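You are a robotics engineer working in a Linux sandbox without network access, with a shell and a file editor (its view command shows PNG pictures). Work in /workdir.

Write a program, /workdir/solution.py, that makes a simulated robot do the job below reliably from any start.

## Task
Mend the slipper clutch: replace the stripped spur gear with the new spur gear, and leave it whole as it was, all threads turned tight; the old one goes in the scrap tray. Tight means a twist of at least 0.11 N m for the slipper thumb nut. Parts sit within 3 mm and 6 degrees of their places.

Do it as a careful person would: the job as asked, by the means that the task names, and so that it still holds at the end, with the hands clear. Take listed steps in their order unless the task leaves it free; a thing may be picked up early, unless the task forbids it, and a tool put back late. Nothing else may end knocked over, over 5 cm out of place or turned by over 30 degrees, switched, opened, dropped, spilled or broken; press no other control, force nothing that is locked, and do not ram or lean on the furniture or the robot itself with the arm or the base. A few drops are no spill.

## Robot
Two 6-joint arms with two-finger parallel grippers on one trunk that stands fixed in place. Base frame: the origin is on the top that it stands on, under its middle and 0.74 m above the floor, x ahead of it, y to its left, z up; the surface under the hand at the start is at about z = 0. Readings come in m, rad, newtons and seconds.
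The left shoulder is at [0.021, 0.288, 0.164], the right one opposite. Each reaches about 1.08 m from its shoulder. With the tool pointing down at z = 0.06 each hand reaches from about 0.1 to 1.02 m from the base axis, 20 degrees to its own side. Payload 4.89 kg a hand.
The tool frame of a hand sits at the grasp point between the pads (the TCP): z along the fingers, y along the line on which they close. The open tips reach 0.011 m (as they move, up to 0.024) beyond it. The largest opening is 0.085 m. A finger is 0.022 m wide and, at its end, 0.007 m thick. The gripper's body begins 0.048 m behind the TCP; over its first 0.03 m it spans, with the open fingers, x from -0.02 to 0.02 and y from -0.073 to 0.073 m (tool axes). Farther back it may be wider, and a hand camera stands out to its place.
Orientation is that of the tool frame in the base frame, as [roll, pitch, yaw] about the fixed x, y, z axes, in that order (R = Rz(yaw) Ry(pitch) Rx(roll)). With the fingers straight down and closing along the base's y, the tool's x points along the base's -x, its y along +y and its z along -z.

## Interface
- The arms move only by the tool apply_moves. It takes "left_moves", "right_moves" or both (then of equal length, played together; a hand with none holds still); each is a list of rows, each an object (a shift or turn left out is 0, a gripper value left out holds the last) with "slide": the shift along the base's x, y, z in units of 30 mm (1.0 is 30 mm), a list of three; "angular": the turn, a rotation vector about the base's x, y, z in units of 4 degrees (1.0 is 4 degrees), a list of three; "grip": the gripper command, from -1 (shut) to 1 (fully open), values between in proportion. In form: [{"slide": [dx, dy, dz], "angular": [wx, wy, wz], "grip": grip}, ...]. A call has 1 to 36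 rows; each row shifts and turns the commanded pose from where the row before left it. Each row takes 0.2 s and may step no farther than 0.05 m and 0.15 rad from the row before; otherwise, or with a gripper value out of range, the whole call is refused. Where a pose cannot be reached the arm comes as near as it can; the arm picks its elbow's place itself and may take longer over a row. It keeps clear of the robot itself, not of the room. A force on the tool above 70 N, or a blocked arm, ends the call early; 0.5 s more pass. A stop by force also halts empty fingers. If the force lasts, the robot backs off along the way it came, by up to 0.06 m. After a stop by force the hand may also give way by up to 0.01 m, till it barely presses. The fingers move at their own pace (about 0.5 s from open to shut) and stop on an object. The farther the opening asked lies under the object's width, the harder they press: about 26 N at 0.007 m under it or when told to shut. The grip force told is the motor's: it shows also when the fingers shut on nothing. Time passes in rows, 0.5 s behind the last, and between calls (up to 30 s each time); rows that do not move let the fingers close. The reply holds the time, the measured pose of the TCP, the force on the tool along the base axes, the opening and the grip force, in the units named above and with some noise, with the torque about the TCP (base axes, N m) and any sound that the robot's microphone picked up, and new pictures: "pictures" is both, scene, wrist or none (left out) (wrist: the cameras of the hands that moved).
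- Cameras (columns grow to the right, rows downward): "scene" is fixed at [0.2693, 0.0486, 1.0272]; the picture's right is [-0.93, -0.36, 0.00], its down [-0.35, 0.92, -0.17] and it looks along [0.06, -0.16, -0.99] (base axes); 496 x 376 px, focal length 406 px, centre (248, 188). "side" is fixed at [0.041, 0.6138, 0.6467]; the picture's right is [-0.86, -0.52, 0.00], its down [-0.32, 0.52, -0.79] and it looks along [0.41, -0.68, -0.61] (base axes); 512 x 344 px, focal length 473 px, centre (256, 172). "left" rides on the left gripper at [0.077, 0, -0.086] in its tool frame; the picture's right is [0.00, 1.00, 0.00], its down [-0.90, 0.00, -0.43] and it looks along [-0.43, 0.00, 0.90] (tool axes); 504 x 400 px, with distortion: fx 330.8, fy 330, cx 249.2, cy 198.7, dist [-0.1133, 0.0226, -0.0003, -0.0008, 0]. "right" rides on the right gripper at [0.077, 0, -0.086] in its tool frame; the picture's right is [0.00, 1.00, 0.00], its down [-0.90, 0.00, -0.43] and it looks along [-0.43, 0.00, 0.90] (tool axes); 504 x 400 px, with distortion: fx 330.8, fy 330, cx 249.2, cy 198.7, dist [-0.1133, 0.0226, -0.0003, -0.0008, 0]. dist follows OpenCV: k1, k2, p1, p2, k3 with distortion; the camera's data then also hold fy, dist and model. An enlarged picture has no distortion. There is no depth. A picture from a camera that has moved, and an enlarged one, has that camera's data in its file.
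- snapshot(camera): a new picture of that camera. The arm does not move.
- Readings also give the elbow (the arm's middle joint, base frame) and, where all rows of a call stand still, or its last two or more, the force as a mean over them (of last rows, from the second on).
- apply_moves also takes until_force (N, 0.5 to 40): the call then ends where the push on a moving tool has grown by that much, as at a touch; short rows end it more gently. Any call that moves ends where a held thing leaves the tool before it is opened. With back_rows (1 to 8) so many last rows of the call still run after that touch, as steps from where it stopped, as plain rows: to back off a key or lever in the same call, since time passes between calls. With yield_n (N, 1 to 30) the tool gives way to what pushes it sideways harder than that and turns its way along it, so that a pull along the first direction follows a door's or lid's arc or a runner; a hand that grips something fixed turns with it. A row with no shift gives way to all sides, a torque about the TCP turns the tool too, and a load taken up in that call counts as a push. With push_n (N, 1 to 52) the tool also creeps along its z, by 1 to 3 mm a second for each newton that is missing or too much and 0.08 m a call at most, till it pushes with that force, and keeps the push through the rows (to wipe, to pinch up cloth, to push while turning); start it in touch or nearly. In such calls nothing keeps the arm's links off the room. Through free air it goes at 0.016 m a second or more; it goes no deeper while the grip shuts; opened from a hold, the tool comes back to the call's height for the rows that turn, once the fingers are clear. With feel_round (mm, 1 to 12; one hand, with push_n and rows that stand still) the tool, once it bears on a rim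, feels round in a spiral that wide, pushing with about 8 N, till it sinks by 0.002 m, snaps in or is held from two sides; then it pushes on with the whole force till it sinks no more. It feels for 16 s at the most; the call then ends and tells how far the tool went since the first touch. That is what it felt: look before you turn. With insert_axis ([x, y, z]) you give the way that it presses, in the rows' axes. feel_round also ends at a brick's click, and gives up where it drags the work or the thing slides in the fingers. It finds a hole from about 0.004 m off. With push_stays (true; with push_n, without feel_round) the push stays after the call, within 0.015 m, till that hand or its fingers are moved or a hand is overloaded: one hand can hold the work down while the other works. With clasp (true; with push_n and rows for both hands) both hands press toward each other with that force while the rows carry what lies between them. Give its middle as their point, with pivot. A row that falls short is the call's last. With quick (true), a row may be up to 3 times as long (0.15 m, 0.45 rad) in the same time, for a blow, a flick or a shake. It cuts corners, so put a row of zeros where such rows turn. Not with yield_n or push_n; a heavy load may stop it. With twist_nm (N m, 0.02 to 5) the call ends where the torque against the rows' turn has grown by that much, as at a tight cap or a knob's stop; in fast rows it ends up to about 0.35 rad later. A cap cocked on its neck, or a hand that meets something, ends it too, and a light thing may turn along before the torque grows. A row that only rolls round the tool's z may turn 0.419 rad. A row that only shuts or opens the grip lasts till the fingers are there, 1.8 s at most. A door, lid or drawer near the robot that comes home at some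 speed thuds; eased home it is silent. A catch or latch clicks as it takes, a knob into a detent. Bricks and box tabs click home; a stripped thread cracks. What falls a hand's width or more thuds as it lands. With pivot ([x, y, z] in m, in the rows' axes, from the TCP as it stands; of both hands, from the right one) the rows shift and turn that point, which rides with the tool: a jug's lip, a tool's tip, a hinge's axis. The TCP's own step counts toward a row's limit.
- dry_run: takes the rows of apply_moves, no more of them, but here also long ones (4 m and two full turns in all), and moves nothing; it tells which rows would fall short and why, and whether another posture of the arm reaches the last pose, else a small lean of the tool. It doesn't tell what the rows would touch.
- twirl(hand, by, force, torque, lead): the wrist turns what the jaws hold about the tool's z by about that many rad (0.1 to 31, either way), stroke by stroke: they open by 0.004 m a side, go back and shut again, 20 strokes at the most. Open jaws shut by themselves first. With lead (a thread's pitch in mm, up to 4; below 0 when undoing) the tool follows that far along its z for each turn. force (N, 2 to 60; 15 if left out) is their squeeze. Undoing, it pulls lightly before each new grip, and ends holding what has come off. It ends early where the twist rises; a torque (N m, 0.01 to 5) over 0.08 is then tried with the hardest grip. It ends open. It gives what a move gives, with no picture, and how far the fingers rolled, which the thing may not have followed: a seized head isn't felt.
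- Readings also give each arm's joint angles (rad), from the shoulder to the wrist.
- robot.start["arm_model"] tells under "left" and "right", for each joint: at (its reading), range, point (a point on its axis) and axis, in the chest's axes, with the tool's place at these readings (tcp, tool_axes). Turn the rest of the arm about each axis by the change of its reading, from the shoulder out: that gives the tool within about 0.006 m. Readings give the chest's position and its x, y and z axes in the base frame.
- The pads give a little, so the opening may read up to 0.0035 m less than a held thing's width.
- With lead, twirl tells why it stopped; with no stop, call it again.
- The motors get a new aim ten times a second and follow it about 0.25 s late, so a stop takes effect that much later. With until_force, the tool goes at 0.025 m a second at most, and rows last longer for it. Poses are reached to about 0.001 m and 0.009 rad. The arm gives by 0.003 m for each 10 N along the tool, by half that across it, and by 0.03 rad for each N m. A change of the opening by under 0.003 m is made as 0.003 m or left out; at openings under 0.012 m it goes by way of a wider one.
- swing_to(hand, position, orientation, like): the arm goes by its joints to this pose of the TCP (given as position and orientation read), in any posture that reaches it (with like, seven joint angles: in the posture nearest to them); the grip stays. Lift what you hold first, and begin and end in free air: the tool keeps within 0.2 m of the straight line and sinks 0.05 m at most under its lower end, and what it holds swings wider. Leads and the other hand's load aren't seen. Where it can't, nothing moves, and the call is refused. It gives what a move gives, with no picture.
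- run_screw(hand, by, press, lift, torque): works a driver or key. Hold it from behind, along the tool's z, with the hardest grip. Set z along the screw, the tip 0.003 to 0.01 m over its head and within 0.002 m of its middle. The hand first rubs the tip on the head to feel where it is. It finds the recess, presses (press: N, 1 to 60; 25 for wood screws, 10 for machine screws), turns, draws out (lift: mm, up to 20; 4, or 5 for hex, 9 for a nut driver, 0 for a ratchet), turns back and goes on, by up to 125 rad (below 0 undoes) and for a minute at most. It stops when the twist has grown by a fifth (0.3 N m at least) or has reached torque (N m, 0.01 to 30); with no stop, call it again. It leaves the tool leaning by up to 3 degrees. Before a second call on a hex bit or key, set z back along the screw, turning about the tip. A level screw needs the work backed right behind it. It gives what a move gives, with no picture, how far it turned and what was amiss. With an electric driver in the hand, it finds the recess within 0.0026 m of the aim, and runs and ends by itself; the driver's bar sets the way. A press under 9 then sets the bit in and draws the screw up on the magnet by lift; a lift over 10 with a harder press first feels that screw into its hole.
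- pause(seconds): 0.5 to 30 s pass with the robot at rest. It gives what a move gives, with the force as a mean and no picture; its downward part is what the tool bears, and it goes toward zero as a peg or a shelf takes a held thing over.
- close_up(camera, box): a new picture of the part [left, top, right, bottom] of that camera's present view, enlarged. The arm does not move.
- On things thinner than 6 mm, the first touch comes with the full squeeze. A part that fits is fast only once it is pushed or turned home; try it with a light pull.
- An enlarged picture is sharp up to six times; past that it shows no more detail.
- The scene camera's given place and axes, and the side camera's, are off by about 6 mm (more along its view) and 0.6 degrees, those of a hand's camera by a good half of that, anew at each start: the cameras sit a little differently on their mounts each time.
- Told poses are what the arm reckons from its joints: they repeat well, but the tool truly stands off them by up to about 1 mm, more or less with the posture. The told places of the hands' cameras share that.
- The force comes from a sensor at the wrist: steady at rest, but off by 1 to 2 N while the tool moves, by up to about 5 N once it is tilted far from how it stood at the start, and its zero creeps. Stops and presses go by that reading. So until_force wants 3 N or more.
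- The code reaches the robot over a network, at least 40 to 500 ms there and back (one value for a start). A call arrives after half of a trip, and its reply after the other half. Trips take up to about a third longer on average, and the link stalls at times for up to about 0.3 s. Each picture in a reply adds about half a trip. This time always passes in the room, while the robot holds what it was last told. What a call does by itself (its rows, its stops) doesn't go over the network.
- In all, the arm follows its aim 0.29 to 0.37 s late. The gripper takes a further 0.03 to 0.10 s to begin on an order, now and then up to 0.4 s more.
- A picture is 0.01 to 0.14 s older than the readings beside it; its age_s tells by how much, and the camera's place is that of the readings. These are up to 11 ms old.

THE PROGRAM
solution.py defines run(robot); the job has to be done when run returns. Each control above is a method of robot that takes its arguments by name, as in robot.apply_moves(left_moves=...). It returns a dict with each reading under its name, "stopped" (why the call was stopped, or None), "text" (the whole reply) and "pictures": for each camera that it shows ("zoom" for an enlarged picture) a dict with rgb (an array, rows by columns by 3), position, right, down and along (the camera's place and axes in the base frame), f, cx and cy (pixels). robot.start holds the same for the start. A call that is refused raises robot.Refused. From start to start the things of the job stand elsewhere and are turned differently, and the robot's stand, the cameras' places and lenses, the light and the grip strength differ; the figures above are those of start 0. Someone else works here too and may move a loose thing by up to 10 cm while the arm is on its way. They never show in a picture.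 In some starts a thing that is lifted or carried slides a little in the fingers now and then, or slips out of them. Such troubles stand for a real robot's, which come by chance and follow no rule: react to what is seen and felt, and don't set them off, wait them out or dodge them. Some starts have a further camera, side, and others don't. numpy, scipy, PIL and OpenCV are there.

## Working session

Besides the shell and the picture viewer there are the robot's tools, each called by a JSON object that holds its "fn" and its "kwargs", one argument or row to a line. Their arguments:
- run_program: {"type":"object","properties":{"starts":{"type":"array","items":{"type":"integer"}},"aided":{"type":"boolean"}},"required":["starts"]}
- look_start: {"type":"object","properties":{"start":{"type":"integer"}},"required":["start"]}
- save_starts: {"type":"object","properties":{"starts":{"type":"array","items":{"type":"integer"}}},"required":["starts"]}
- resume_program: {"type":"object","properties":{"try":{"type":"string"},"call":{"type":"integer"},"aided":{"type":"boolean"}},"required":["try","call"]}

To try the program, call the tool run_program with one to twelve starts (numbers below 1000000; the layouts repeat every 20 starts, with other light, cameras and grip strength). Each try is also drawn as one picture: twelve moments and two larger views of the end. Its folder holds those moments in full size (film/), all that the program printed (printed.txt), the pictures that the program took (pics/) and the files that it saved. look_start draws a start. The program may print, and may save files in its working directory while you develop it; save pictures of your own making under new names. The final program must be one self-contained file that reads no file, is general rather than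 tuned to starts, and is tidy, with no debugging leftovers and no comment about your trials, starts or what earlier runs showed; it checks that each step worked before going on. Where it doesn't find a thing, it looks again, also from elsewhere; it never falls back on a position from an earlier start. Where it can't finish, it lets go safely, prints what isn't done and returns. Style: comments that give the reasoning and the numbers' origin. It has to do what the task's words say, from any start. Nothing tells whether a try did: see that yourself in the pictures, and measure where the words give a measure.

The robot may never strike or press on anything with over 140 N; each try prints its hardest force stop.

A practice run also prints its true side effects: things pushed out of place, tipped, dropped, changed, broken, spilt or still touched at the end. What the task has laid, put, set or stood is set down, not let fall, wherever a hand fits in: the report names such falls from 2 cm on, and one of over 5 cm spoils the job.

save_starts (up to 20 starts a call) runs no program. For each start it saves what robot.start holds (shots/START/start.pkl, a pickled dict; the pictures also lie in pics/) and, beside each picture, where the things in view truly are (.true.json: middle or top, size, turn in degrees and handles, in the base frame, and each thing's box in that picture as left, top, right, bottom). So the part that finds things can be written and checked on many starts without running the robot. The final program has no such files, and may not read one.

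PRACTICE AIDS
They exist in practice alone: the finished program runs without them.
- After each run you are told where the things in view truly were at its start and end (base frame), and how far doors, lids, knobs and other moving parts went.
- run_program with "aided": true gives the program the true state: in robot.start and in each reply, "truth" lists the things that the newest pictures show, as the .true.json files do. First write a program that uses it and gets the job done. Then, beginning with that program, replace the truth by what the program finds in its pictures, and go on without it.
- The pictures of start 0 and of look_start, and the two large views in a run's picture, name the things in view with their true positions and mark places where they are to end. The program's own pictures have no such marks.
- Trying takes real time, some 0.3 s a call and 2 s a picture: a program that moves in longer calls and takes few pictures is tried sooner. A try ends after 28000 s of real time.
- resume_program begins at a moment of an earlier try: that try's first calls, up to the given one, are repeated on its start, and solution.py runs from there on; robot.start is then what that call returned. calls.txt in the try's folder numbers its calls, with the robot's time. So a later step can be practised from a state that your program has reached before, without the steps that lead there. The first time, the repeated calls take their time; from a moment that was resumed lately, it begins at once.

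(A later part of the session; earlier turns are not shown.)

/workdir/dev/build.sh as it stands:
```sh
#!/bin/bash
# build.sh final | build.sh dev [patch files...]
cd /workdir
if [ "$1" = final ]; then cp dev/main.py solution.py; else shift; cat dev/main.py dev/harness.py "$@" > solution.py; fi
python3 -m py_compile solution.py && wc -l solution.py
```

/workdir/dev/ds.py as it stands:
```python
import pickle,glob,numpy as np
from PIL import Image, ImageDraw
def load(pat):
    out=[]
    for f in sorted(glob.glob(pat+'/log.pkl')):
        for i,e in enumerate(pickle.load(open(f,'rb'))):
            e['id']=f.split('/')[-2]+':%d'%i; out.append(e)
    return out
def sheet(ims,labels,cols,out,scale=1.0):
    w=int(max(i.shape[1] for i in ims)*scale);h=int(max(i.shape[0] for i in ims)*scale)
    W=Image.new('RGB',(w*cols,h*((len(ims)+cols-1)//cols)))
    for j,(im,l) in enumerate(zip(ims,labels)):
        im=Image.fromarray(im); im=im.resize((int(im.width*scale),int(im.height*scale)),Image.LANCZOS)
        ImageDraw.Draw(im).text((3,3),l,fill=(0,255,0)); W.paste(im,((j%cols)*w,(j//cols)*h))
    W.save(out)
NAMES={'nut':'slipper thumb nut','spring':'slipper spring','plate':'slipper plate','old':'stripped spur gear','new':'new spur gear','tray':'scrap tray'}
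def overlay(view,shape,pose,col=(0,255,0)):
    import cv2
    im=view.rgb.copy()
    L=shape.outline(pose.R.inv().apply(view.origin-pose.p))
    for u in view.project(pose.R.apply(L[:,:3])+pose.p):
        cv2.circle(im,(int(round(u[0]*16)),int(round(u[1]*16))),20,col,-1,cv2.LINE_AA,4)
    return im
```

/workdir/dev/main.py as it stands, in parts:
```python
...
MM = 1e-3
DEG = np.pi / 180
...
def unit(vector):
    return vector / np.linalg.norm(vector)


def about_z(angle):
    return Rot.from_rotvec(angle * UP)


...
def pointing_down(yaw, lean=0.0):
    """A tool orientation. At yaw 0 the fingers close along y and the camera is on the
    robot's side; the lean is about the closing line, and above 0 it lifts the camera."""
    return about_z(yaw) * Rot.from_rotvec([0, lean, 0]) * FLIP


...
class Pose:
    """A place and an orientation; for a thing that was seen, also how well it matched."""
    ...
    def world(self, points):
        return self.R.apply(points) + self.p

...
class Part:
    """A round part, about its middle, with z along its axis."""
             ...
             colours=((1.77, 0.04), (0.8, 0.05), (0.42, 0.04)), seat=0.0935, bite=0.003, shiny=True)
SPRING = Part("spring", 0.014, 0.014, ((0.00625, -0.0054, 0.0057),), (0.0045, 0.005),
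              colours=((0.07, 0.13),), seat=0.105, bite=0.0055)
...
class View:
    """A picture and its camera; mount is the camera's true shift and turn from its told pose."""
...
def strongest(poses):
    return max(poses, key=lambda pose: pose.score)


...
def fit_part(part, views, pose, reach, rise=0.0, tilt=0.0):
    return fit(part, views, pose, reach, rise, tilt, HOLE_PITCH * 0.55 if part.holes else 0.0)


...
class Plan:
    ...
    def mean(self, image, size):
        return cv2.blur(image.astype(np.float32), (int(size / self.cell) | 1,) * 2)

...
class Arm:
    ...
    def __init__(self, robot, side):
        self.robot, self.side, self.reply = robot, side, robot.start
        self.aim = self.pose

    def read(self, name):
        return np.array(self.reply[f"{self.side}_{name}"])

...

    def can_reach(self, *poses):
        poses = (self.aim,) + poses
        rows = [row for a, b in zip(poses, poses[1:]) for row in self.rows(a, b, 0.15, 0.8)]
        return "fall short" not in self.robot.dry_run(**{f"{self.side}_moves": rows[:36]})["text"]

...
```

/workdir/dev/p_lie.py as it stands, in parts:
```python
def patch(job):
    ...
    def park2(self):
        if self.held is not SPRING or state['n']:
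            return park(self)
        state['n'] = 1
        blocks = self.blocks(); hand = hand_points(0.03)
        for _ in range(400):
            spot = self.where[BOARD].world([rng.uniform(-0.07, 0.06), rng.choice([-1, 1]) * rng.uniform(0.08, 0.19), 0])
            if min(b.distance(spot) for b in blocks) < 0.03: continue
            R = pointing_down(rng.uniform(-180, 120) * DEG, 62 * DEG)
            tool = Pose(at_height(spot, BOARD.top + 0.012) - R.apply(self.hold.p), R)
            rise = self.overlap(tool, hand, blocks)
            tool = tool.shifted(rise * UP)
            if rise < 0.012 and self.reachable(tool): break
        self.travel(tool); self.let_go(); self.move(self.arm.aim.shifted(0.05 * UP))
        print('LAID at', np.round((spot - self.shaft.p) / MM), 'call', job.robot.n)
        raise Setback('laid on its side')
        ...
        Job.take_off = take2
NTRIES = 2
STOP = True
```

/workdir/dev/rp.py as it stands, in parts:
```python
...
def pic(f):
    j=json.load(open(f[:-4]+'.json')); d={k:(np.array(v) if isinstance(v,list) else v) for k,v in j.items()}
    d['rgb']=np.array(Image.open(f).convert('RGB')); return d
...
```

View /tmp/a.png

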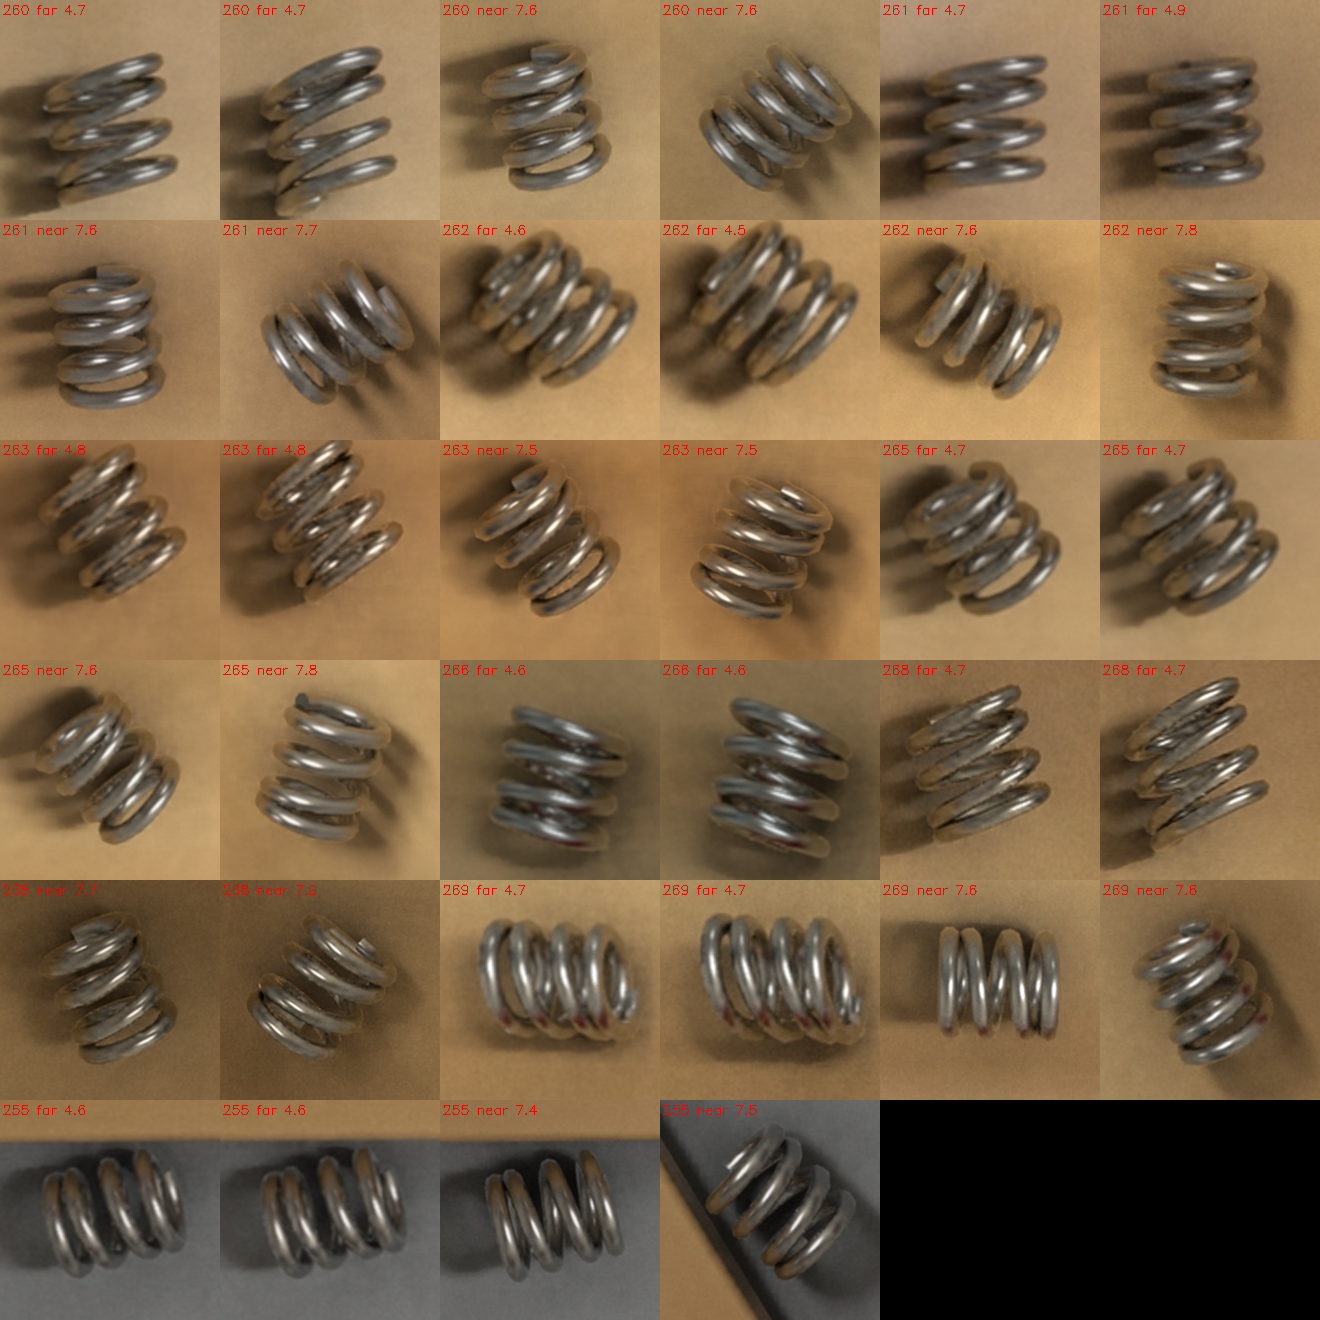

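```bash
cd /workdir; cat > dev/t8.py <<'E'
from rp import *
import pickle, sys, main
from multiprocessing import Pool
d=pickle.load(open('dev/lie.pkl','rb'))
@dataclass(frozen=True, eq=False)
class Coil(Part):
    par: tuple = ()
    def outline(self, eye):
        if abs(eye[2]) > np.cos(55*DEG)*np.linalg.norm(eye):
            return super().outline(eye)
        r,z1,z2,e,lead,span=self.par
        b=np.arctan2(eye[1],eye[0])
        return np.array([[r*np.cos(b+a), r*np.sin(b+a), z+s+lead*a/(2*np.pi), -np.sin(b+a), np.cos(b+a), lead/(2*np.pi*r)]
            for a,z,s in product(np.linspace(-span,span,9),(-z2,-z1,z1,z2),(-e,e))])
def mk(par):
    return Coil(**{k:getattr(SPRING,k) for k in SPRING.__dataclass_fields__},par=par)
V={k:[View(pic(f),v['m']) for _,f in v['near'][:3]] for k,v in d.items() if len(v['near'])>=3}
def one(a):
    k,par=a; C=mk(par); views=V[k]; p=d[k]['p']
    best=None
    for az in range(0,180,45):
        f=fit_part(C,views,Pose(p,Rot.from_euler('yz',(90,az),degrees=True)),2*MM,2*MM,25*DEG)
        best=f if best is None else strongest([best,f])
    return k,best.score,(best.p-p)/MM,best.axis
if __name__=='__main__':
    base=[5.6*MM,1.9*MM,4.7*MM,0.7*MM,3.0*MM,60*DEG]
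    with Pool(8) as P:
        for i,vals in ((None,[0]),(0,[5.0*MM,6.2*MM]),(1,[1.6*MM,2.2*MM]),(2,[4.3*MM,5.1*MM]),(3,[0.3*MM,0.5*MM,1.0*MM]),(4,[-3*MM,0,2*MM,4*MM]),(5,[45*DEG,75*DEG])):
            for x in vals:
                par=list(base)
                if i is not None: par[i]=x
                r=P.map(one,[(k,tuple(par)) for k in V])
                print(i,round(x/MM,2),np.array([s for _,s,_,_ in r]),'mean %.3f'%np.mean([s for _,s,_,_ in r]),'err',np.array([np.linalg.norm(e) for _,_,e,_ in r]),'axz',np.array([a[2] for *_,a in r]),flush=True)
E
nproc; time python3 dev/t8.py
```

```text
2
None 0.0 [0.4  0.44 0.4  0.39 0.39 0.34 0.36 0.38] mean 0.389 err [1.93 1.07 1.08 1.99 1.68 0.81 0.9  1.77] axz [-0.02  0.    0.01 -0.09 -0.2  -0.06  0.01 -0.05]
0 5.0 [0.43 0.46 0.43 0.44 0.42 0.37 0.41 0.41] mean 0.423 err [1.84 2.25 1.08 1.39 1.96 1.05 1.49 1.79] axz [-0.05 -0.01 -0.04 -0.09 -0.14 -0.06 -0.04 -0.07]
0 6.2 [0.37 0.4  0.35 0.36 0.34 0.3  0.33 0.35] mean 0.351 err [1.81 0.45 2.47 0.96 2.37 0.82 1.59 2.17] axz [-0.11  0.   -0.2  -0.18 -0.36 -0.01  0.03 -0.05]
1 1.6 [0.48 0.5  0.41 0.42 0.42 0.36 0.45 0.39] mean 0.429 err [2.28 1.79 1.64 1.37 1.84 0.7  1.03 1.6 ] axz [-0.   -0.02 -0.03 -0.02 -0.17 -0.05  0.02  0.05]
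1 2.2 [0.41 0.44 0.41 0.42 0.45 0.37 0.39 0.39] mean 0.410 err [2.01 0.52 2.01 1.39 2.2  2.14 1.28 1.66] axz [-0.04 -0.15  0.04 -0.16  0.   -0.11  0.05  0.07]
2 4.3 [0.43 0.46 0.43 0.39 0.4  0.35 0.39 0.42] mean 0.409 err [2.69 1.23 2.   0.97 1.11 1.12 1.38 1.41] axz [ 0.06  0.08  0.04 -0.17 -0.04  0.04  0.03 -0.01]
2 5.1 [0.43 0.45 0.44 0.41 0.4  0.35 0.42 0.4 ] mean 0.413 err [2.24 2.28 1.78 2.05 2.   1.2  1.19 1.72] axz [ 0.02  0.18  0.01 -0.06 -0.02  0.03  0.07 -0.08]
3 0.3 [0.39 0.44 0.4  0.38 0.39 0.33 0.38 0.39] mean 0.388 err [2.21 1.41 1.39 1.85 2.54 0.58 1.83 2.02] axz [-0.04 -0.    0.   -0.02 -0.18 -0.05 -0.06  0.04]
3 0.5 [0.39 0.45 0.39 0.41 0.41 0.35 0.41 0.39] mean 0.400 err [1.73 2.01 1.92 1.7  1.53 1.49 0.82 1.27] axz [-0.11 -0.   -0.06 -0.1  -0.06 -0.09  0.02  0.03]
3 1.0 [0.44 0.44 0.42 0.39 0.42 0.34 0.42 0.4 ] mean 0.410 err [2.29 1.83 1.88 1.25 1.38 1.23 1.65 0.94] axz [-0.01 -0.04  0.08 -0.06 -0.11 -0.12 -0.02  0.04]
4 -3.0 [0.39 0.41 0.4  0.4  0.34 0.35 0.35 0.38] mean 0.378 err [0.92 2.03 0.72 0.93 2.29 1.55 2.26 2.24] axz [-0.02 -0.05  0.02 -0.01 -0.38 -0.04 -0.02  0.01]
4 0.0 [0.4  0.43 0.42 0.4  0.39 0.36 0.37 0.39] mean 0.396 err [2.44 2.04 1.5  1.04 2.83 1.34 1.31 1.6 ] axz [-0.05  0.01 -0.05 -0.01 -0.3   0.01 -0.03 -0.04]
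4 2.0 [0.4  0.43 0.4  0.39 0.4  0.34 0.37 0.38] mean 0.390 err [1.94 1.67 1.02 1.91 2.12 1.25 0.94 1.42] axz [-0.02 -0.03  0.01 -0.06 -0.09 -0.01 -0.01 -0.02]
4 4.0 [0.43 0.44 0.39 0.4  0.35 0.34 0.38 0.37] mean 0.389 err [2.34 1.67 1.61 1.96 1.57 0.68 0.9  1.58] axz [-0.11 -0.01 -0.07 -0.1  -0.08 -0.05  0.07 -0.06]
5 785.4 [0.49 0.5  0.47 0.45 0.48 0.39 0.44 0.43] mean 0.456 err [2.25 0.91 0.49 1.08 2.1  0.55 1.55 1.57] axz [-0.07 -0.01 -0.04 -0.19 -0.09 -0.08 -0.11  0.21]
5 1309.0 [0.36 0.38 0.35 0.34 0.33 0.3  0.34 0.35] mean 0.345 err [2.26 1.85 2.01 2.18 2.17 1.4  0.75 1.5 ] axz [-0.07  0.    0.02 -0.06 -0.34 -0.12  0.   -0.05]
real	1m17.468s
user	2m27.210s
sys	0m3.065s
```

```bash
cd /workdir; cat > dev/t9.py <<'E'
from t8 import *
if __name__=='__main__':
    base=[5.2*MM,1.6*MM,4.7*MM,1.0*MM,3.0*MM,45*DEG]
    def ev(P,par):
        r=P.map(one,[(k,tuple(par)) for k in V])
        m=np.mean([s for _,s,_,_ in r])
        print(np.array(par[:5])/MM,round(par[5]/DEG),np.array([s for _,s,_,_ in r]),'mean %.3f'%m,'err',np.array([np.linalg.norm(e) for _,_,e,_ in r]),'axz',np.array([a[2] for *_,a in r]),flush=True)
        return m
    with Pool(2) as P:
        best=ev(P,base)
        for rnd in range(2):
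            for i,st in ((1,0.2*MM),(2,0.25*MM),(3,0.2*MM),(0,0.3*MM),(4,1.0*MM)):
                for sg in (1,-1):
                    imp=False
                    while True:
                        par=list(base); par[i]+=sg*st; m=ev(P,par)
                        if m>best+0.002: best,base,imp=m,par,True
                        else: break
                    if imp: break
        print(base,best)
E
time python3 dev/t9.py
```

```text
[5.2 1.6 4.7 1.  3. ] 45 [0.51 0.54 0.48 0.47 0.52 0.4  0.49 0.45] mean 0.484 err [0.77 1.82 1.86 2.3  1.51 0.68 1.8  1.65] axz [-0.07 -0.07  0.01 -0.08 -0.04 -0.   -0.06  0.  ]
[5.2 1.8 4.7 1.  3. ] 45 [0.51 0.53 0.49 0.43 0.52 0.41 0.47 0.46] mean 0.478 err [2.52 2.   0.1  2.34 1.58 0.63 1.7  2.08] axz [-0.03 -0.07 -0.16 -0.1  -0.04 -0.   -0.07 -0.01]
[5.2 1.4 4.7 1.  3. ] 45 [0.52 0.57 0.5  0.48 0.51 0.42 0.51 0.47] mean 0.497 err [0.75 2.02 2.7  2.23 1.   0.68 2.01 2.  ] axz [-0.07 -0.04 -0.08 -0.06 -0.23 -0.08 -0.07 -0.05]
[5.2 1.2 4.7 1.  3. ] 45 [0.49 0.55 0.49 0.46 0.51 0.41 0.47 0.47] mean 0.482 err [0.92 2.02 2.64 2.04 0.88 0.91 2.32 1.61] axz [-0.06 -0.04 -0.08  0.01 -0.2  -0.12 -0.09 -0.05]
[5.2  1.4  4.95 1.   3.  ] 45 [0.56 0.59 0.56 0.52 0.5  0.44 0.56 0.49] mean 0.525 err [0.96 1.96 1.87 1.92 1.31 0.79 2.5  2.43] axz [-0.01 -0.    0.02 -0.01  0.03 -0.05 -0.03  0.03]
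[5.2 1.4 5.2 1.  3. ] 45 [0.54 0.56 0.56 0.5  0.53 0.45 0.51 0.49] mean 0.517 err [1.09 1.88 1.39 1.61 0.37 1.09 2.68 2.11] axz [ 0.05  0.08  0.09 -0.12 -0.02 -0.02  0.06 -0.01]
[5.2  1.4  4.95 1.2  3.  ] 45 [0.47 0.52 0.5  0.45 0.49 0.42 0.45 0.44] mean 0.468 err [1.27 1.76 1.93 1.95 1.16 1.11 1.51 2.01] axz [ 0.01 -0.07  0.08 -0.12  0.02  0.1  -0.11 -0.01]
[5.2  1.4  4.95 0.8  3.  ] 45 [0.56 0.58 0.54 0.52 0.51 0.45 0.56 0.49] mean 0.526 err [0.82 2.03 1.63 1.95 0.95 1.36 1.75 1.95] axz [-0.02 -0.01 -0.   -0.04  0.06 -0.04 -0.02 -0.01]
[5.5  1.4  4.95 1.   3.  ] 45 [0.57 0.59 0.55 0.51 0.49 0.42 0.55 0.48] mean 0.519 err [2.14 1.77 2.17 1.74 1.58 0.83 2.38 2.46] axz [-0.04  0.    0.02 -0.03  0.03 -0.04 -0.02  0.04]
[4.9  1.4  4.95 1.   3.  ] 45 [0.56 0.61 0.56 0.52 0.5  0.44 0.57 0.49] mean 0.532 err [0.9  2.11 1.71 2.17 1.02 0.94 2.58 2.28] axz [-0.03 -0.   -0.01 -0.04  0.04 -0.03 -0.02  0.03]
[4.6  1.4  4.95 1.   3.  ] 45 [0.58 0.61 0.58 0.51 0.5  0.46 0.58 0.49] mean 0.537 err [0.73 2.28 1.59 2.17 0.74 1.28 2.64 2.33] axz [ 0.   -0.02 -0.02 -0.05 -0.04 -0.03 -0.03  0.05]
[4.3  1.4  4.95 1.   3.  ] 45 [0.58 0.62 0.59 0.5  0.51 0.47 0.57 0.5 ] mean 0.541 err [0.92 2.41 1.34 2.24 0.65 1.49 2.61 2.2 ] axz [-0.04 -0.04 -0.01 -0.06 -0.06 -0.04 -0.05  0.07]
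[4.   1.4  4.95 1.   3.  ] 45 [0.58 0.59 0.6  0.49 0.51 0.48 0.56 0.5 ] mean 0.540 err [1.36 2.46 1.25 1.68 0.98 1.79 2.58 2.08] axz [-0.02  0.   -0.02  0.01 -0.04 -0.05 -0.08  0.07]
[4.3  1.4  4.95 1.   4.  ] 45 [0.59 0.61 0.58 0.49 0.5  0.45 0.58 0.5 ] mean 0.536 err [1.17 2.4  1.25 2.25 1.11 1.36 2.62 2.13] axz [-0.04 -0.03  0.01 -0.05 -0.04 -0.02 -0.03  0.05]
[4.3  1.4  4.95 1.   2.  ] 45 [0.57 0.61 0.6  0.5  0.51 0.48 0.56 0.49] mean 0.541 err [0.5  2.42 1.33 2.34 0.8  1.37 2.75 2.15] axz [-0.02 -0.03 -0.02 -0.07  0.06 -0.04 -0.04  0.06]
[4.3  1.6  4.95 1.   3.  ] 45 [0.58 0.6  0.57 0.49 0.51 0.46 0.55 0.47] mean 0.528 err [0.93 2.38 1.33 2.25 0.95 1.43 2.74 1.61] axz [ 0.01 -0.03 -0.01 -0.08 -0.02 -0.03 -0.03  0.02]
[4.3  1.2  4.95 1.   3.  ] 45 [0.54 0.58 0.59 0.48 0.52 0.46 0.52 0.48] mean 0.520 err [1.   2.44 1.59 2.06 1.06 1.74 2.62 1.65] axz [-0.04 -0.03 -0.04 -0.01 -0.02 -0.03 -0.06  0.  ]
[4.3 1.4 5.2 1.  3. ] 45 [0.55 0.6  0.58 0.51 0.56 0.46 0.52 0.5 ] mean 0.536 err [0.7  2.35 0.79 2.28 0.94 1.42 2.84 1.97] axz [ 0.    0.02  0.08 -0.12 -0.05 -0.04 -0.09  0.02]
[4.3 1.4 4.7 1.  3. ] 45 [0.55 0.58 0.55 0.45 0.53 0.45 0.55 0.48] mean 0.518 err [1.18 2.42 2.46 1.94 1.91 1.48 2.45 1.92] axz [-0.09 -0.06 -0.15 -0.04 -0.24 -0.09 -0.08  0.  ]
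[4.3  1.4  4.95 1.2  3.  ] 45 [0.52 0.55 0.52 0.46 0.51 0.44 0.47 0.45] mean 0.490 err [1.94 1.7  1.34 2.41 0.83 1.36 1.65 1.84] axz [-0.1   0.03  0.06 -0.13  0.01  0.04 -0.15 -0.13]
[4.3  1.4  4.95 0.8  3.  ] 45 [0.59 0.61 0.56 0.51 0.53 0.47 0.58 0.49] mean 0.541 err [0.92 2.37 1.24 2.09 0.78 2.2  2.31 2.22] axz [-0.02 -0.03 -0.03 -0.04  0.03 -0.07 -0.04  0.03]
[4.6  1.4  4.95 1.   3.  ] 45 [0.58 0.61 0.58 0.51 0.5  0.46 0.58 0.49] mean 0.537 err [0.73 2.28 1.59 2.17 0.74 1.28 2.64 2.33] axz [ 0.   -0.02 -0.02 -0.05 -0.04 -0.03 -0.03  0.05]
[4.   1.4  4.95 1.   3.  ] 45 [0.58 0.59 0.6  0.49 0.51 0.48 0.56 0.5 ] mean 0.540 err [1.36 2.46 1.25 1.68 0.98 1.79 2.58 2.08] axz [-0.02  0.   -0.02  0.01 -0.04 -0.05 -0.08  0.07]
[4.3  1.4  4.95 1.   4.  ] 45 [0.59 0.61 0.58 0.49 0.5  0.45 0.58 0.5 ] mean 0.536 err [1.17 2.4  1.25 2.25 1.11 1.36 2.62 2.13] axz [-0.04 -0.03  0.01 -0.05 -0.04 -0.02 -0.03  0.05]
[4.3  1.4  4.95 1.   2.  ] 45 [0.57 0.61 0.6  0.5  0.51 0.48 0.56 0.49] mean 0.541 err [0.5  2.42 1.33 2.34 0.8  1.37 2.75 2.15] axz [-0.02 -0.03 -0.02 -0.07  0.06 -0.04 -0.04  0.06]
[0.004300000000000001, 0.0014, 0.00495, 0.001, 0.003, 0.7853981633974483] 0.5410663251382819
real	1m46.371s
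user	3m25.937s
sys	0m0.514s
```

```bash
cd /workdir; cp dev/main.py dev/main_v039.py; python3 - <<'E'
s=open('dev/main.py').read()
s=s.replace('''@dataclass(frozen=True, eq=False)
class Slab:
''','''class Coil(Part):
    """A spring: near its axis it looks like a drum, but from the side only its four turns stand out."""

    def outline(self, eye):
        if abs(eye[2]) > np.cos(55 * DEG) * np.linalg.norm(eye):
            return super().outline(eye)
        radius, half_wire, climb = 5 * MM, 0.9 * MM, 3 * MM / (2 * np.pi)
        turns, bearing = np.array([-5, -1.45, 1.45, 5]) * MM, np.arctan2(eye[1], eye[0])
        return np.array([[radius * np.cos(bearing + a), radius * np.sin(bearing + a), z + edge + climb * a,
                          -np.sin(bearing + a), np.cos(bearing + a), climb / radius]
                         for a, z, edge in product(np.linspace(-45, 45, 9) * DEG, turns,
                                                   (-half_wire, half_wire))])


@dataclass(frozen=True, eq=False)
class Slab:
''')
s=s.replace('SPRING = Part("spring"','SPRING = Coil("spring"')
s=s.replace('''    def can_reach(self, *poses):
        poses = (self.aim,) + poses
''','''    def folds(self, tool):
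        """Whether the hand leans toward the wrist's own housing, which a dry run does not tell.

        The housing stands 0.13 m beside the wrist, square to the arm's plane, and that plane
        is turned by 20 degrees since it passes beside the arm's foot. They meet at 60 degrees.
        """
        wrist = tool.world([0, 0, -0.242]) - self.foot
        return tool.axis @ about_z(110 * DEG).apply(unit(wrist * [1, 1, 0])) > np.sin(35 * DEG)

    def can_reach(self, *poses):
        if any(self.folds(pose) for pose in poses):
            return False
        poses = (self.aim,) + poses
''')
s=s.replace('''        self.robot, self.side, self.reply = robot, side, robot.start
        self.aim = self.pose
''','''        self.robot, self.side, self.reply = robot, side, robot.start
        self.foot = np.array(robot.start["arm_model"][side]["point"][0])
        self.aim = self.pose
''')
open('dev/main.py','w').write(s)
E
grep -n "SHORT\|force on the tool\|LAID" runs/036_start26[47]/out.txt runs/037*/out.txt runs/038*/out.txt runs/039*/out.txt | cut -c1-260 | head -20; grep -n "hardest" runs/036*/printed.txt | head
```

```text
runs/036_start264/out.txt:24:LAID at [ 36. 178.   9.] call 108
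runs/036_start264/out.txt:26:   apply_moves #110 t=360  [0.1645, 0.1705, 0.1261] [32.8, -9.1, -36.6] [-2.41, -3.72, -1.38] stopped in row 1 (left hand): the force on the tool passed its limit a 
runs/036_start264/out.txt:27:   SHORT #112 [202.5 -19.1 310. ] [-0.  11.5  0.1] off [-10.6 144.  157.7] [-81.8 -31.6  88.9] [ 1.4  0.   0.   2.5  2.1  2.7 -0.2]
runs/036_start264/out.txt:28:   SHORT #114 [181.2 124.9 175. ] [  18.5  -63.3 -109.6] off [ -8.5 -11.7   6.4] [-0.1  0.   0.1] [ 1.4 -0.   0.   2.4  2.1  2.7 -0.2]
runs/036_start264/out.txt:29:   SHORT #116 [181.2 124.9 175. ] [  18.5  -63.4 -109.6] off [ -8.5 -11.7   6.4] [0. 0. 0.] [ 1.4 -0.   0.   2.4  2.1  2.7 -0.2]
runs/036_start264/out.txt:30:   SHORT #118 [181.2 124.9 175. ] [  18.5  -63.4 -109.6] off [ -8.5 -11.7   6.4] [0. 0. 0.] [ 1.4 -0.   0.   2.4  2.1  2.7 -0.2]
runs/036_start264/out.txt:31:   SHORT #120 [181.2 124.9 175. ] [  18.5  -63.4 -109.6] off [ -8.5 -11.7   6.4] [0. 0. 0.] [ 1.4 -0.   0.   2.4  2.1  2.7 -0.2]
runs/036_start264/out.txt:33:   SHORT #122 [181.2 124.9 175. ] [  18.5  -63.4 -109.6] off [ -8.5 -11.7   6.4] [0. 0. 0.] [ 1.4 -0.   0.   2.4  2.1  2.7 -0.2]
runs/036_start264/out.txt:35:   SHORT #124 [181.2 124.9 175. ] [  18.5  -63.4 -109.6] off [ -8.5 -11.7   6.4] [0. 0. 0.] [ 1.4 -0.   0.   2.4  2.1  2.7 -0.2]
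runs/036_start267/out.txt:24:   SHORT #98 [307.1  91.9 175. ] [-61.4   8.3  82.3] off [-0.2  2.  -1.3] [-0.1  0.2 -0.1] [-0.1 -0.3  0.   2.6  1.9  0.5  1.1]
runs/036_start267/out.txt:25:LAID at [43. 95.  9.] call 101
runs/036_start267/out.txt:34:   SHORT #128 [219.6   5.7 175. ] [  -0.    0. -120.] off [ 1.7 -0.6  0.4] [-0.1 -0.3 -0.1] [ 0.9 -0.1  0.   2.1  2.   1.6 -1.2]
runs/036_start267/out.txt:54:   SHORT #211 [241.5 -19.  310. ] [ 0.  11.5 -0. ] off [0.7 1.4 1.5] [ 0.2  0.1 -0.5] [ 0.8 -0.   0.   1.7  1.5  1.4  0.8]
runs/036_start267/out.txt:74:   SHORT #285 [310.4  81.  175. ] [-40.1  -4.6 -88. ] off [-0.8 -1.  -1.7] [ 0.  -0.1 -0. ] [ 0.2 -0.4  0.   2.6  2.4  0.9 -1.2]
runs/036_start267/out.txt:84:   SHORT #318 [215.4   4.9 175. ] [ 0. -0.  0.] off [ 1.7 -1.5  0.9] [-0.3 -0.2 -0.1] [ 0.9 -0.1  0.   2.1  2.   1.6  0.9]
runs/036_start267/out.txt:94:   SHORT #357 [215.5  -6.8 175. ] [ 0. -0.  0.] off [-1.8  0.4 -0.3] [-0.   0.1 -0.3] [ 0.9 -0.   0.   2.1  2.   1.6  0.9]
runs/036_start267/out.txt:113:   SHORT #433 [ 301.1 -139.   310. ] [ 0.  11.5 -0. ] off [-0.3  1.1  1.4] [-0.1  0.1  0.2] [0.9 0.3 0.  1.3 1.5 1.4 0.9]grep: runs/037*/out.txt: No such file or directory
grep: runs/038*/out.txt: No such file or directory
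grep: runs/039*/out.txt: No such file or directory
```

```bash
cd /workdir; for r in 037_start261 038_start261 039_start264; do echo == $r; cat runs/$r/printed.txt | cut -c1-250 | head -30; done
```

```text
== 037_start261
{'stopped': None, 't': 303.0, 'left_position': [0.2163, 0.1677, 0.1743], 'left_orientation': [3.138, -1.071, 0.119], 'left_contact_force': [4.5, -8.6, -9.8], 'left_mean force': [3.8, -4.97, -2.56], 'left_ft_torque': [-0.1, -0.61, 0.47], 'left_opening
t: 303.0
left_position: [0.2163, 0.1677, 0.1743]
left_orientation: [3.138, -1.071, 0.119]
left_contact_force: [4.5, -8.6, -9.8]
left_mean force: [3.8, -4.97, -2.56]
left_ft_torque: [-0.1, -0.61, 0.47]
left_opening: 0.0843
left_gripper_force: 0.0
left_joint angles: [1.271, -0.154, 0.0, 2.705, 2.876, 2.613, -1.941]
left_elbow: [0.0339, 0.48, 0.5839]
right_position: [0.4703, -0.2798, 0.52]
right_orientation: [3.141, 0.0, -3.141]
right_contact_force: [0.2, 0.3, 0.2]
right_mean force: [0.03, 0.06, -0.02]
right_ft_torque: [-0.03, 0.05, 0.01]
right_opening: 0.0853
right_gripper_force: 0.0
right_joint
== 038_start261
{'stopped': 'stopped in row 2 (left hand): the force on the tool passed its limit at 374 N (the readings are from after the stop); the commanded pose is now the measured one', 't': 305.1, 'left_position': [0.3346, 0.1181, 0.1923], 'left_orientation':
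t: 305.1
left_position: [0.3346, 0.1181, 0.1923]
left_orientation: [2.382, -1.099, 1.253]
left_contact_force: [109.9, -37.0, -15.2]
left_ft_torque: [0.37, 0.58, 2.69]
left_opening: 0.0747
left_gripper_force: 0.0
left_joint angles: [1.065, 0.169, 0.0, 2.402, 2.766, 2.8, -1.44]
left_elbow: [0.0892, 0.3541, 0.5829]
right_position: [0.4704, -0.28, 0.5196]
right_orientation: [3.141, 0.0, -3.141]
right_contact_force: [-0.2, 1.0, -0.2]
right_ft_torque: [-0.12, -0.01, 0.0]
right_opening: 0.0853
right_gripper_force: 0.1
right_joint angles: [0.016, -0.091, 0.0, 1.201, 1.11, 1.571, 0.014]
right_elbow: [0
== 039_start264
{'stopped': None, 't': 357.4, 'left_position': [0.1832, 0.1588, 0.1755], 'left_orientation': [-3.131, -1.082, 0.101], 'left_contact_force': [-1.4, 1.6, 0.5], 'left_ft_torque': [-0.09, -0.14, -0.21], 'left_opening': 0.0224, 'left_gripper_force': 0.0, 
t: 357.4
left_position: [0.1832, 0.1588, 0.1755]
left_orientation: [-3.131, -1.082, 0.101]
left_contact_force: [-1.4, 1.6, 0.5]
left_ft_torque: [-0.09, -0.14, -0.21]
left_opening: 0.0224
left_gripper_force: 0.0
left_joint angles: [1.408, -0.199, 0.0, 2.644, 2.536, 2.649, -1.681]
left_elbow: [0.0399, 0.5019, 0.5811]
right_position: [0.4703, -0.2798, 0.52]
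right_orientation: [-3.142, 0.0, -3.142]
right_contact_force: [0.1, 0.3, -0.3]
right_ft_torque: [-0.04, 0.0, 0.0]
right_opening: 0.0851
right_gripper_force: 0.1
right_joint angles: [0.016, -0.091, 0.0, 1.199, 1.108, 1.571, 0.014]
right_elbow: 
```

```bash
cd /workdir; cat > /tmp/t.py <<'E'
import sys; sys.path.insert(0,'/workdir/dev')
from rp import *
foot=np.array([0.06,0.42,0])
for p,o,j in (([0.2163,0.1677,0.1743],[3.138,-1.071,0.119],2.613),([0.3346,0.1181,0.1923],[2.382,-1.099,1.253],2.8),([0.1832,0.1588,0.1755],[-3.131,-1.082,0.101],2.649)):
    tool=Pose(np.array(p),Rot.from_euler('xyz',o))
    wrist = tool.world([0, 0, -0.242]) - foot
    print(np.arcsin(tool.axis @ about_z(110 * DEG).apply(unit(wrist * [1, 1, 0])))/DEG,(j-np.pi/2)/DEG)
E
python3 /tmp/t.py
python3 - <<'E'
s=open('/workdir/dev/p_lie.py').read()
s=s.replace("R = pointing_down(rng.uniform(-180, 120) * DEG, 62 * DEG)","R = pointing_down(rng.uniform(-180, 120) * DEG, 56 * DEG)")
s=s.replace("NTRIES = 2","NTRIES = 4")
open('/workdir/dev/p_lie.py','w').write(s)
E
dev/build.sh dev dev/p_lie.py
```

```text
61.284449852245686 59.713871867684105
70.22402938098922 70.4281826366305
61.75745112948894 61.776519930155075
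1522 solution.py
```

{"fn": "run_program", "kwargs": {
  "starts": [260,261,262,263,264,265,266,268],
  "aided": true
}}

```text
start 260: the program ran to its end; ended at 383 s after 166 calls; force stops 0; side effects: none; picture: runs/040_start260/film.png
truly, at the start (base frame, m): new spur gear middle [0.262, 0.117, 0.02], turned -90.0 degrees; slipper plate middle [0.262, -0.018, 0.093], turned -90.0 degrees; slipper spring middle [0.262, -0.018, 0.105], turned -90.0 degrees; slipper thumb nut middle [0.262, -0.018, 0.119], turned -90.0 degrees; stripped spur gear middle [0.262, -0.018, 0.085], turned -90.0 degrees; scrap tray top [0.262, -0.178, 0.013], turned -90.0 degrees; leaflet middle [0.517, 0.057, 0.133], turned -88.0 degrees
truly, at the end (base frame, m): new spur gear middle [0.262, 0.117, 0.02], turned -90.0 degrees; slipper plate middle [0.262, -0.017, 0.094], turned -90.0 degrees; slipper spring middle [0.319, 0.078, 0.016], turned -89.0 degrees; slipper thumb nut middle [0.192, 0.092, 0.016], turned 92.0 degrees; stripped spur gear middle [0.262, -0.017, 0.085], turned -90.0 degrees; scrap tray top [0.262, -0.178, 0.013], turned -90.0 degrees; clamped gearbox middle [0.254, -0.021, 0.065], turned -90.0 degrees; repair board middle [0.262, -0.018, 0.012], turned -90.0 degrees; leaflet middle [0.517, 0.057, 0.133], turned -88.0 degrees; scrap tray middle [0.262, -0.178, 0.018], turned -90.0 degrees
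LAID at [ -68. -143.    9.] call 110
taking off the spring: laid on its side
Traceback (most recent call last):
SystemError: stop here
END t=383 calls=166 cpu=24

start 261: the program ran to its end; ended at 328 s after 117 calls; force stops 0; side effects: none; picture: runs/040_start261/film.png
truly, at the start (base frame, m): new spur gear middle [0.212, 0.117, 0.02], turned -90.0 degrees; slipper plate middle [0.212, -0.018, 0.093], turned -90.0 degrees; slipper spring middle [0.212, -0.018, 0.105], turned -90.0 degrees; slipper thumb nut middle [0.212, -0.018, 0.119], turned -90.0 degrees; stripped spur gear middle [0.212, -0.018, 0.085], turned -90.0 degrees; scrap tray top [0.212, -0.178, 0.013], turned -90.0 degrees; leaflet middle [0.473, -0.027, 0.133], turned -96.0 degrees; scrap tray middle [0.212, -0.178, 0.018], turned -90.0 degrees
truly, at the end (base frame, m): new spur gear middle [0.212, 0.117, 0.02], turned -90.0 degrees; slipper plate middle [0.212, -0.018, 0.094], turned -90.0 degrees; slipper spring middle [0.287, -0.051, 0.016], turned 0.0 degrees; slipper thumb nut middle [0.281, 0.092, 0.016], turned 90.0 degrees; stripped spur gear middle [0.212, -0.018, 0.085], turned -90.0 degrees; scrap tray top [0.212, -0.178, 0.013], turned -90.0 degrees; clamped gearbox middle [0.204, -0.022, 0.065], turned -90.0 degrees; repair board middle [0.212, -0.018, 0.012], turned -90.0 degrees; scrap tray middle [0.212, -0.178, 0.018], turned -90.0 degrees; leaflet middle [0.473, -0.027, 0.133], turned -96.0 degrees
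taking off the spring: the hand was stopped on its way
Traceback (most recent call last):
SystemError: stop here
END t=328 calls=117 cpu=10

start 262: the program ran to its end; ended at 460 s after 145 calls; force stops 0; side effects: none; picture: runs/040_start262/film.png
truly, at the start (base frame, m): new spur gear middle [0.312, 0.217, 0.02], turned -90.0 degrees; slipper plate middle [0.312, 0.082, 0.093], turned -90.0 degrees; slipper thumb nut middle [0.312, 0.082, 0.119], turned -90.0 degrees; stripped spur gear middle [0.312, 0.082, 0.085], turned -90.0 degrees; scrap tray top [0.312, -0.078, 0.013], turned -90.0 degrees; leaflet middle [0.559, 0.176, 0.133], turned -85.0 degrees; scrap tray middle [0.312, -0.078, 0.018], turned -90.0 degrees
truly, at the end (base frame, m): new spur gear middle [0.312, 0.217, 0.02], turned -90.0 degrees; slipper plate middle [0.311, 0.082, 0.094], turned -90.0 degrees; slipper spring middle [0.233, 0.178, 0.016], turned -145.0 degrees; slipper thumb nut middle [0.381, 0.192, 0.016], turned 89.0 degrees; stripped spur gear middle [0.311, 0.082, 0.085], turned -90.0 degrees; scrap tray top [0.312, -0.078, 0.013], turned -90.0 degrees; clamped gearbox middle [0.304, 0.078, 0.065], turned -90.0 degrees; repair board middle [0.312, 0.082, 0.012], turned -90.0 degrees; scrap tray middle [0.312, -0.078, 0.018], turned -90.0 degrees; leaflet middle [0.559, 0.176, 0.133], turned -85.0 degrees
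LAID at [-43. 186.   9.] call 101
taking off the spring: laid on its side
Traceback (most recent call last):
SystemError: stop here
END t=459 calls=145 cpu=24

start 263: the program ran to its end; ended at 363 s after 117 calls; force stops 0; side effects: none; picture: runs/040_start263/film.png
truly, at the start (base frame, m): new spur gear middle [0.212, 0.067, 0.02], turned -90.0 degrees; slipper plate middle [0.212, -0.068, 0.093], turned -90.0 degrees; slipper spring middle [0.212, -0.068, 0.105], turned -90.0 degrees; slipper thumb nut middle [0.212, -0.068, 0.119], turned -90.0 degrees; stripped spur gear middle [0.212, -0.068, 0.085], turned -90.0 degrees; scrap tray top [0.212, -0.228, 0.013], turned -90.0 degrees; leaflet middle [0.469, -0.166, 0.133], turned -97.0 degrees; scrap tray middle [0.212, -0.228, 0.018], turned -90.0 degrees
truly, at the end (base frame, m): new spur gear middle [0.212, 0.067, 0.02], turned -90.0 degrees; slipper plate middle [0.211, -0.068, 0.094], turned -90.0 degrees; slipper spring middle [0.286, -0.037, 0.016], turned 0.0 degrees; slipper thumb nut middle [0.281, 0.042, 0.016], turned -101.0 degrees; stripped spur gear middle [0.211, -0.068, 0.085], turned -90.0 degrees; scrap tray top [0.212, -0.228, 0.013], turned -90.0 degrees; clamped gearbox middle [0.204, -0.072, 0.065], turned -90.0 degrees; repair board middle [0.212, -0.068, 0.012], turned -90.0 degrees; scrap tray middle [0.212, -0.228, 0.018], turned -90.0 degrees; leaflet middle [0.469, -0.166, 0.133], turned -97.0 degrees
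taking off the spring: the hand was stopped on its way
Traceback (most recent call last):
SystemError: stop here
END t=363 calls=117 cpu=10

start 264: the program ran to its end; ended at 381 s after 119 calls; force stops 0; side effects: none; picture: runs/040_start264/film.png
truly, at the start (base frame, m): new spur gear middle [0.162, 0.117, 0.02], turned -90.0 degrees; slipper plate middle [0.162, -0.018, 0.093], turned -90.0 degrees; slipper thumb nut middle [0.162, -0.018, 0.119], turned -90.0 degrees; stripped spur gear middle [0.162, -0.018, 0.085], turned -90.0 degrees; scrap tray top [0.162, -0.178, 0.013], turned -90.0 degrees; leaflet middle [0.435, 0.084, 0.133], turned -103.0 degrees
truly, at the end (base frame, m): new spur gear middle [0.162, 0.117, 0.02], turned -90.0 degrees; slipper plate middle [0.161, -0.018, 0.094], turned -90.0 degrees; slipper spring middle [0.238, -0.053, 0.016], turned 0.0 degrees; slipper thumb nut middle [0.233, 0.09, 0.016], turned -90.0 degrees; stripped spur gear middle [0.161, -0.018, 0.085], turned -90.0 degrees; scrap tray top [0.162, -0.178, 0.013], turned -90.0 degrees; clamped gearbox middle [0.154, -0.022, 0.065], turned -90.0 degrees; repair board middle [0.162, -0.018, 0.012], turned -90.0 degrees; scrap tray middle [0.162, -0.178, 0.018], turned -90.0 degrees; leaflet middle [0.435, 0.084, 0.133], turned -103.0 degrees
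taking off the spring: the hand was stopped on its way
Traceback (most recent call last):
SystemError: stop here
END t=380 calls=119 cpu=10

start 265: the program ran to its end; ended at 501 s after 245 calls; force stops 0; side effects: none; picture: runs/040_start265/film.png
truly, at the start (base frame, m): new spur gear middle [0.162, 0.217, 0.02], turned -90.0 degrees; slipper plate middle [0.162, 0.082, 0.093], turned -90.0 degrees; slipper thumb nut middle [0.162, 0.082, 0.119], turned -90.0 degrees; stripped spur gear middle [0.162, 0.082, 0.085], turned -90.0 degrees; scrap tray top [0.162, -0.078, 0.013], turned -90.0 degrees; leaflet middle [0.451, 0.085, 0.133], turned -86.0 degrees; clamped gearbox middle [0.154, 0.078, 0.065], turned -90.0 degrees; scrap tray middle [0.162, -0.078, 0.018], turned -90.0 degrees; repair board middle [0.162, 0.082, 0.012], turned -90.0 degrees
truly, at the end (base frame, m): new spur gear middle [0.162, 0.217, 0.02], turned -90.0 degrees; slipper plate middle [0.161, 0.083, 0.094], turned -90.0 degrees; slipper spring middle [0.233, -0.111, 0.016], turned 0.0 degrees; slipper thumb nut middle [0.231, 0.176, 0.016], turned 91.0 degrees; stripped spur gear middle [0.161, 0.083, 0.085], turned -90.0 degrees; scrap tray top [0.164, -0.078, 0.013], turned -91.0 degrees; scrap tray middle [0.164, -0.078, 0.018], turned -91.0 degrees; clamped gearbox middle [0.153, 0.079, 0.065], turned -90.0 degrees; repair board middle [0.162, 0.082, 0.012], turned -90.0 degrees; leaflet middle [0.451, 0.085, 0.133], turned -86.0 degrees
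LAID at [ -69. -145.    9.] call 105
taking off the spring: laid on its side
taking off the spring: the spring is not where it should be
taking off the spring: the spring is not where it should be
Traceback (most recent call last):
SystemError: stop here
END t=500 calls=245 cpu=52

start 266: the program ran to its end; ended at 421 s after 172 calls; force stops 0; side effects: none; picture: runs/040_start266/film.png
truly, at the start (base frame, m): new spur gear middle [0.162, 0.167, 0.02], turned -90.0 degrees; slipper plate middle [0.162, 0.032, 0.093], turned -90.0 degrees; slipper thumb nut middle [0.162, 0.032, 0.119], turned -90.0 degrees; stripped spur gear middle [0.162, 0.032, 0.085], turned -90.0 degrees; scrap tray top [0.162, -0.128, 0.013], turned -90.0 degrees; leaflet middle [0.425, 0.037, 0.133], turned -84.0 degrees; clamped gearbox middle [0.154, 0.028, 0.065], turned -90.0 degrees
truly, at the end (base frame, m): new spur gear middle [0.162, 0.167, 0.02], turned -90.0 degrees; slipper plate middle [0.161, 0.032, 0.094], turned -90.0 degrees; slipper spring middle [0.1, -0.09, 0.016], turned -109.0 degrees; slipper thumb nut middle [0.232, 0.142, 0.016], turned 88.0 degrees; stripped spur gear middle [0.162, 0.032, 0.085], turned -90.0 degrees; scrap tray top [0.161, -0.127, 0.013], turned -90.0 degrees; scrap tray middle [0.161, -0.127, 0.018], turned -90.0 degrees; clamped gearbox middle [0.154, 0.028, 0.065], turned -90.0 degrees; repair board middle [0.162, 0.032, 0.012], turned -90.0 degrees; leaflet middle [0.425, 0.037, 0.133], turned -84.0 degrees
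LAID at [ -68. -120.    9.] call 105
taking off the spring: laid on its side
taking off the spring: the spring is not where it should be
taking off the spring: the hand was stopped on its way
taking off the spring: the spring is not where it should be
Not done: taking off the spring; taking off the plate; putting the stripped gear in the tray; fitting the new gear; fitting the plate; fitting the spring; screwing on the thumb nut; tightening the thumb nut; checking the tray
END t=421 calls=172 cpu=37

start 268: the program ran to its end; ended at 429 s after 167 calls; force stops 0; side effects: none; picture: runs/040_start268/film.png
truly, at the start (base frame, m): new spur gear middle [0.162, 0.167, 0.02], turned -90.0 degrees; slipper plate middle [0.162, 0.032, 0.093], turned -90.0 degrees; slipper thumb nut middle [0.162, 0.032, 0.119], turned -90.0 degrees; stripped spur gear middle [0.162, 0.032, 0.085], turned -90.0 degrees; scrap tray top [0.162, -0.128, 0.013], turned -90.0 degrees; leaflet middle [0.411, 0.147, 0.133], turned -84.0 degrees
truly, at the end (base frame, m): new spur gear middle [0.162, 0.167, 0.02], turned -90.0 degrees; slipper plate middle [0.162, 0.032, 0.094], turned -90.0 degrees; slipper spring middle [0.22, -0.048, 0.016], turned 80.0 degrees; slipper thumb nut middle [0.234, 0.14, 0.016], turned 92.0 degrees; stripped spur gear middle [0.162, 0.032, 0.085], turned -90.0 degrees; scrap tray top [0.162, -0.128, 0.013], turned -90.0 degrees; scrap tray middle [0.162, -0.128, 0.018], turned -90.0 degrees; clamped gearbox middle [0.154, 0.028, 0.065], turned -90.0 degrees; repair board middle [0.162, 0.032, 0.012], turned -90.0 degrees; leaflet middle [0.411, 0.147, 0.133], turned -84.0 degrees
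LAID at [-69.  79.   9.] call 110
taking off the spring: laid on its side
Traceback (most recent call last):
SystemError: stop here
END t=429 calls=167 cpu=41
```

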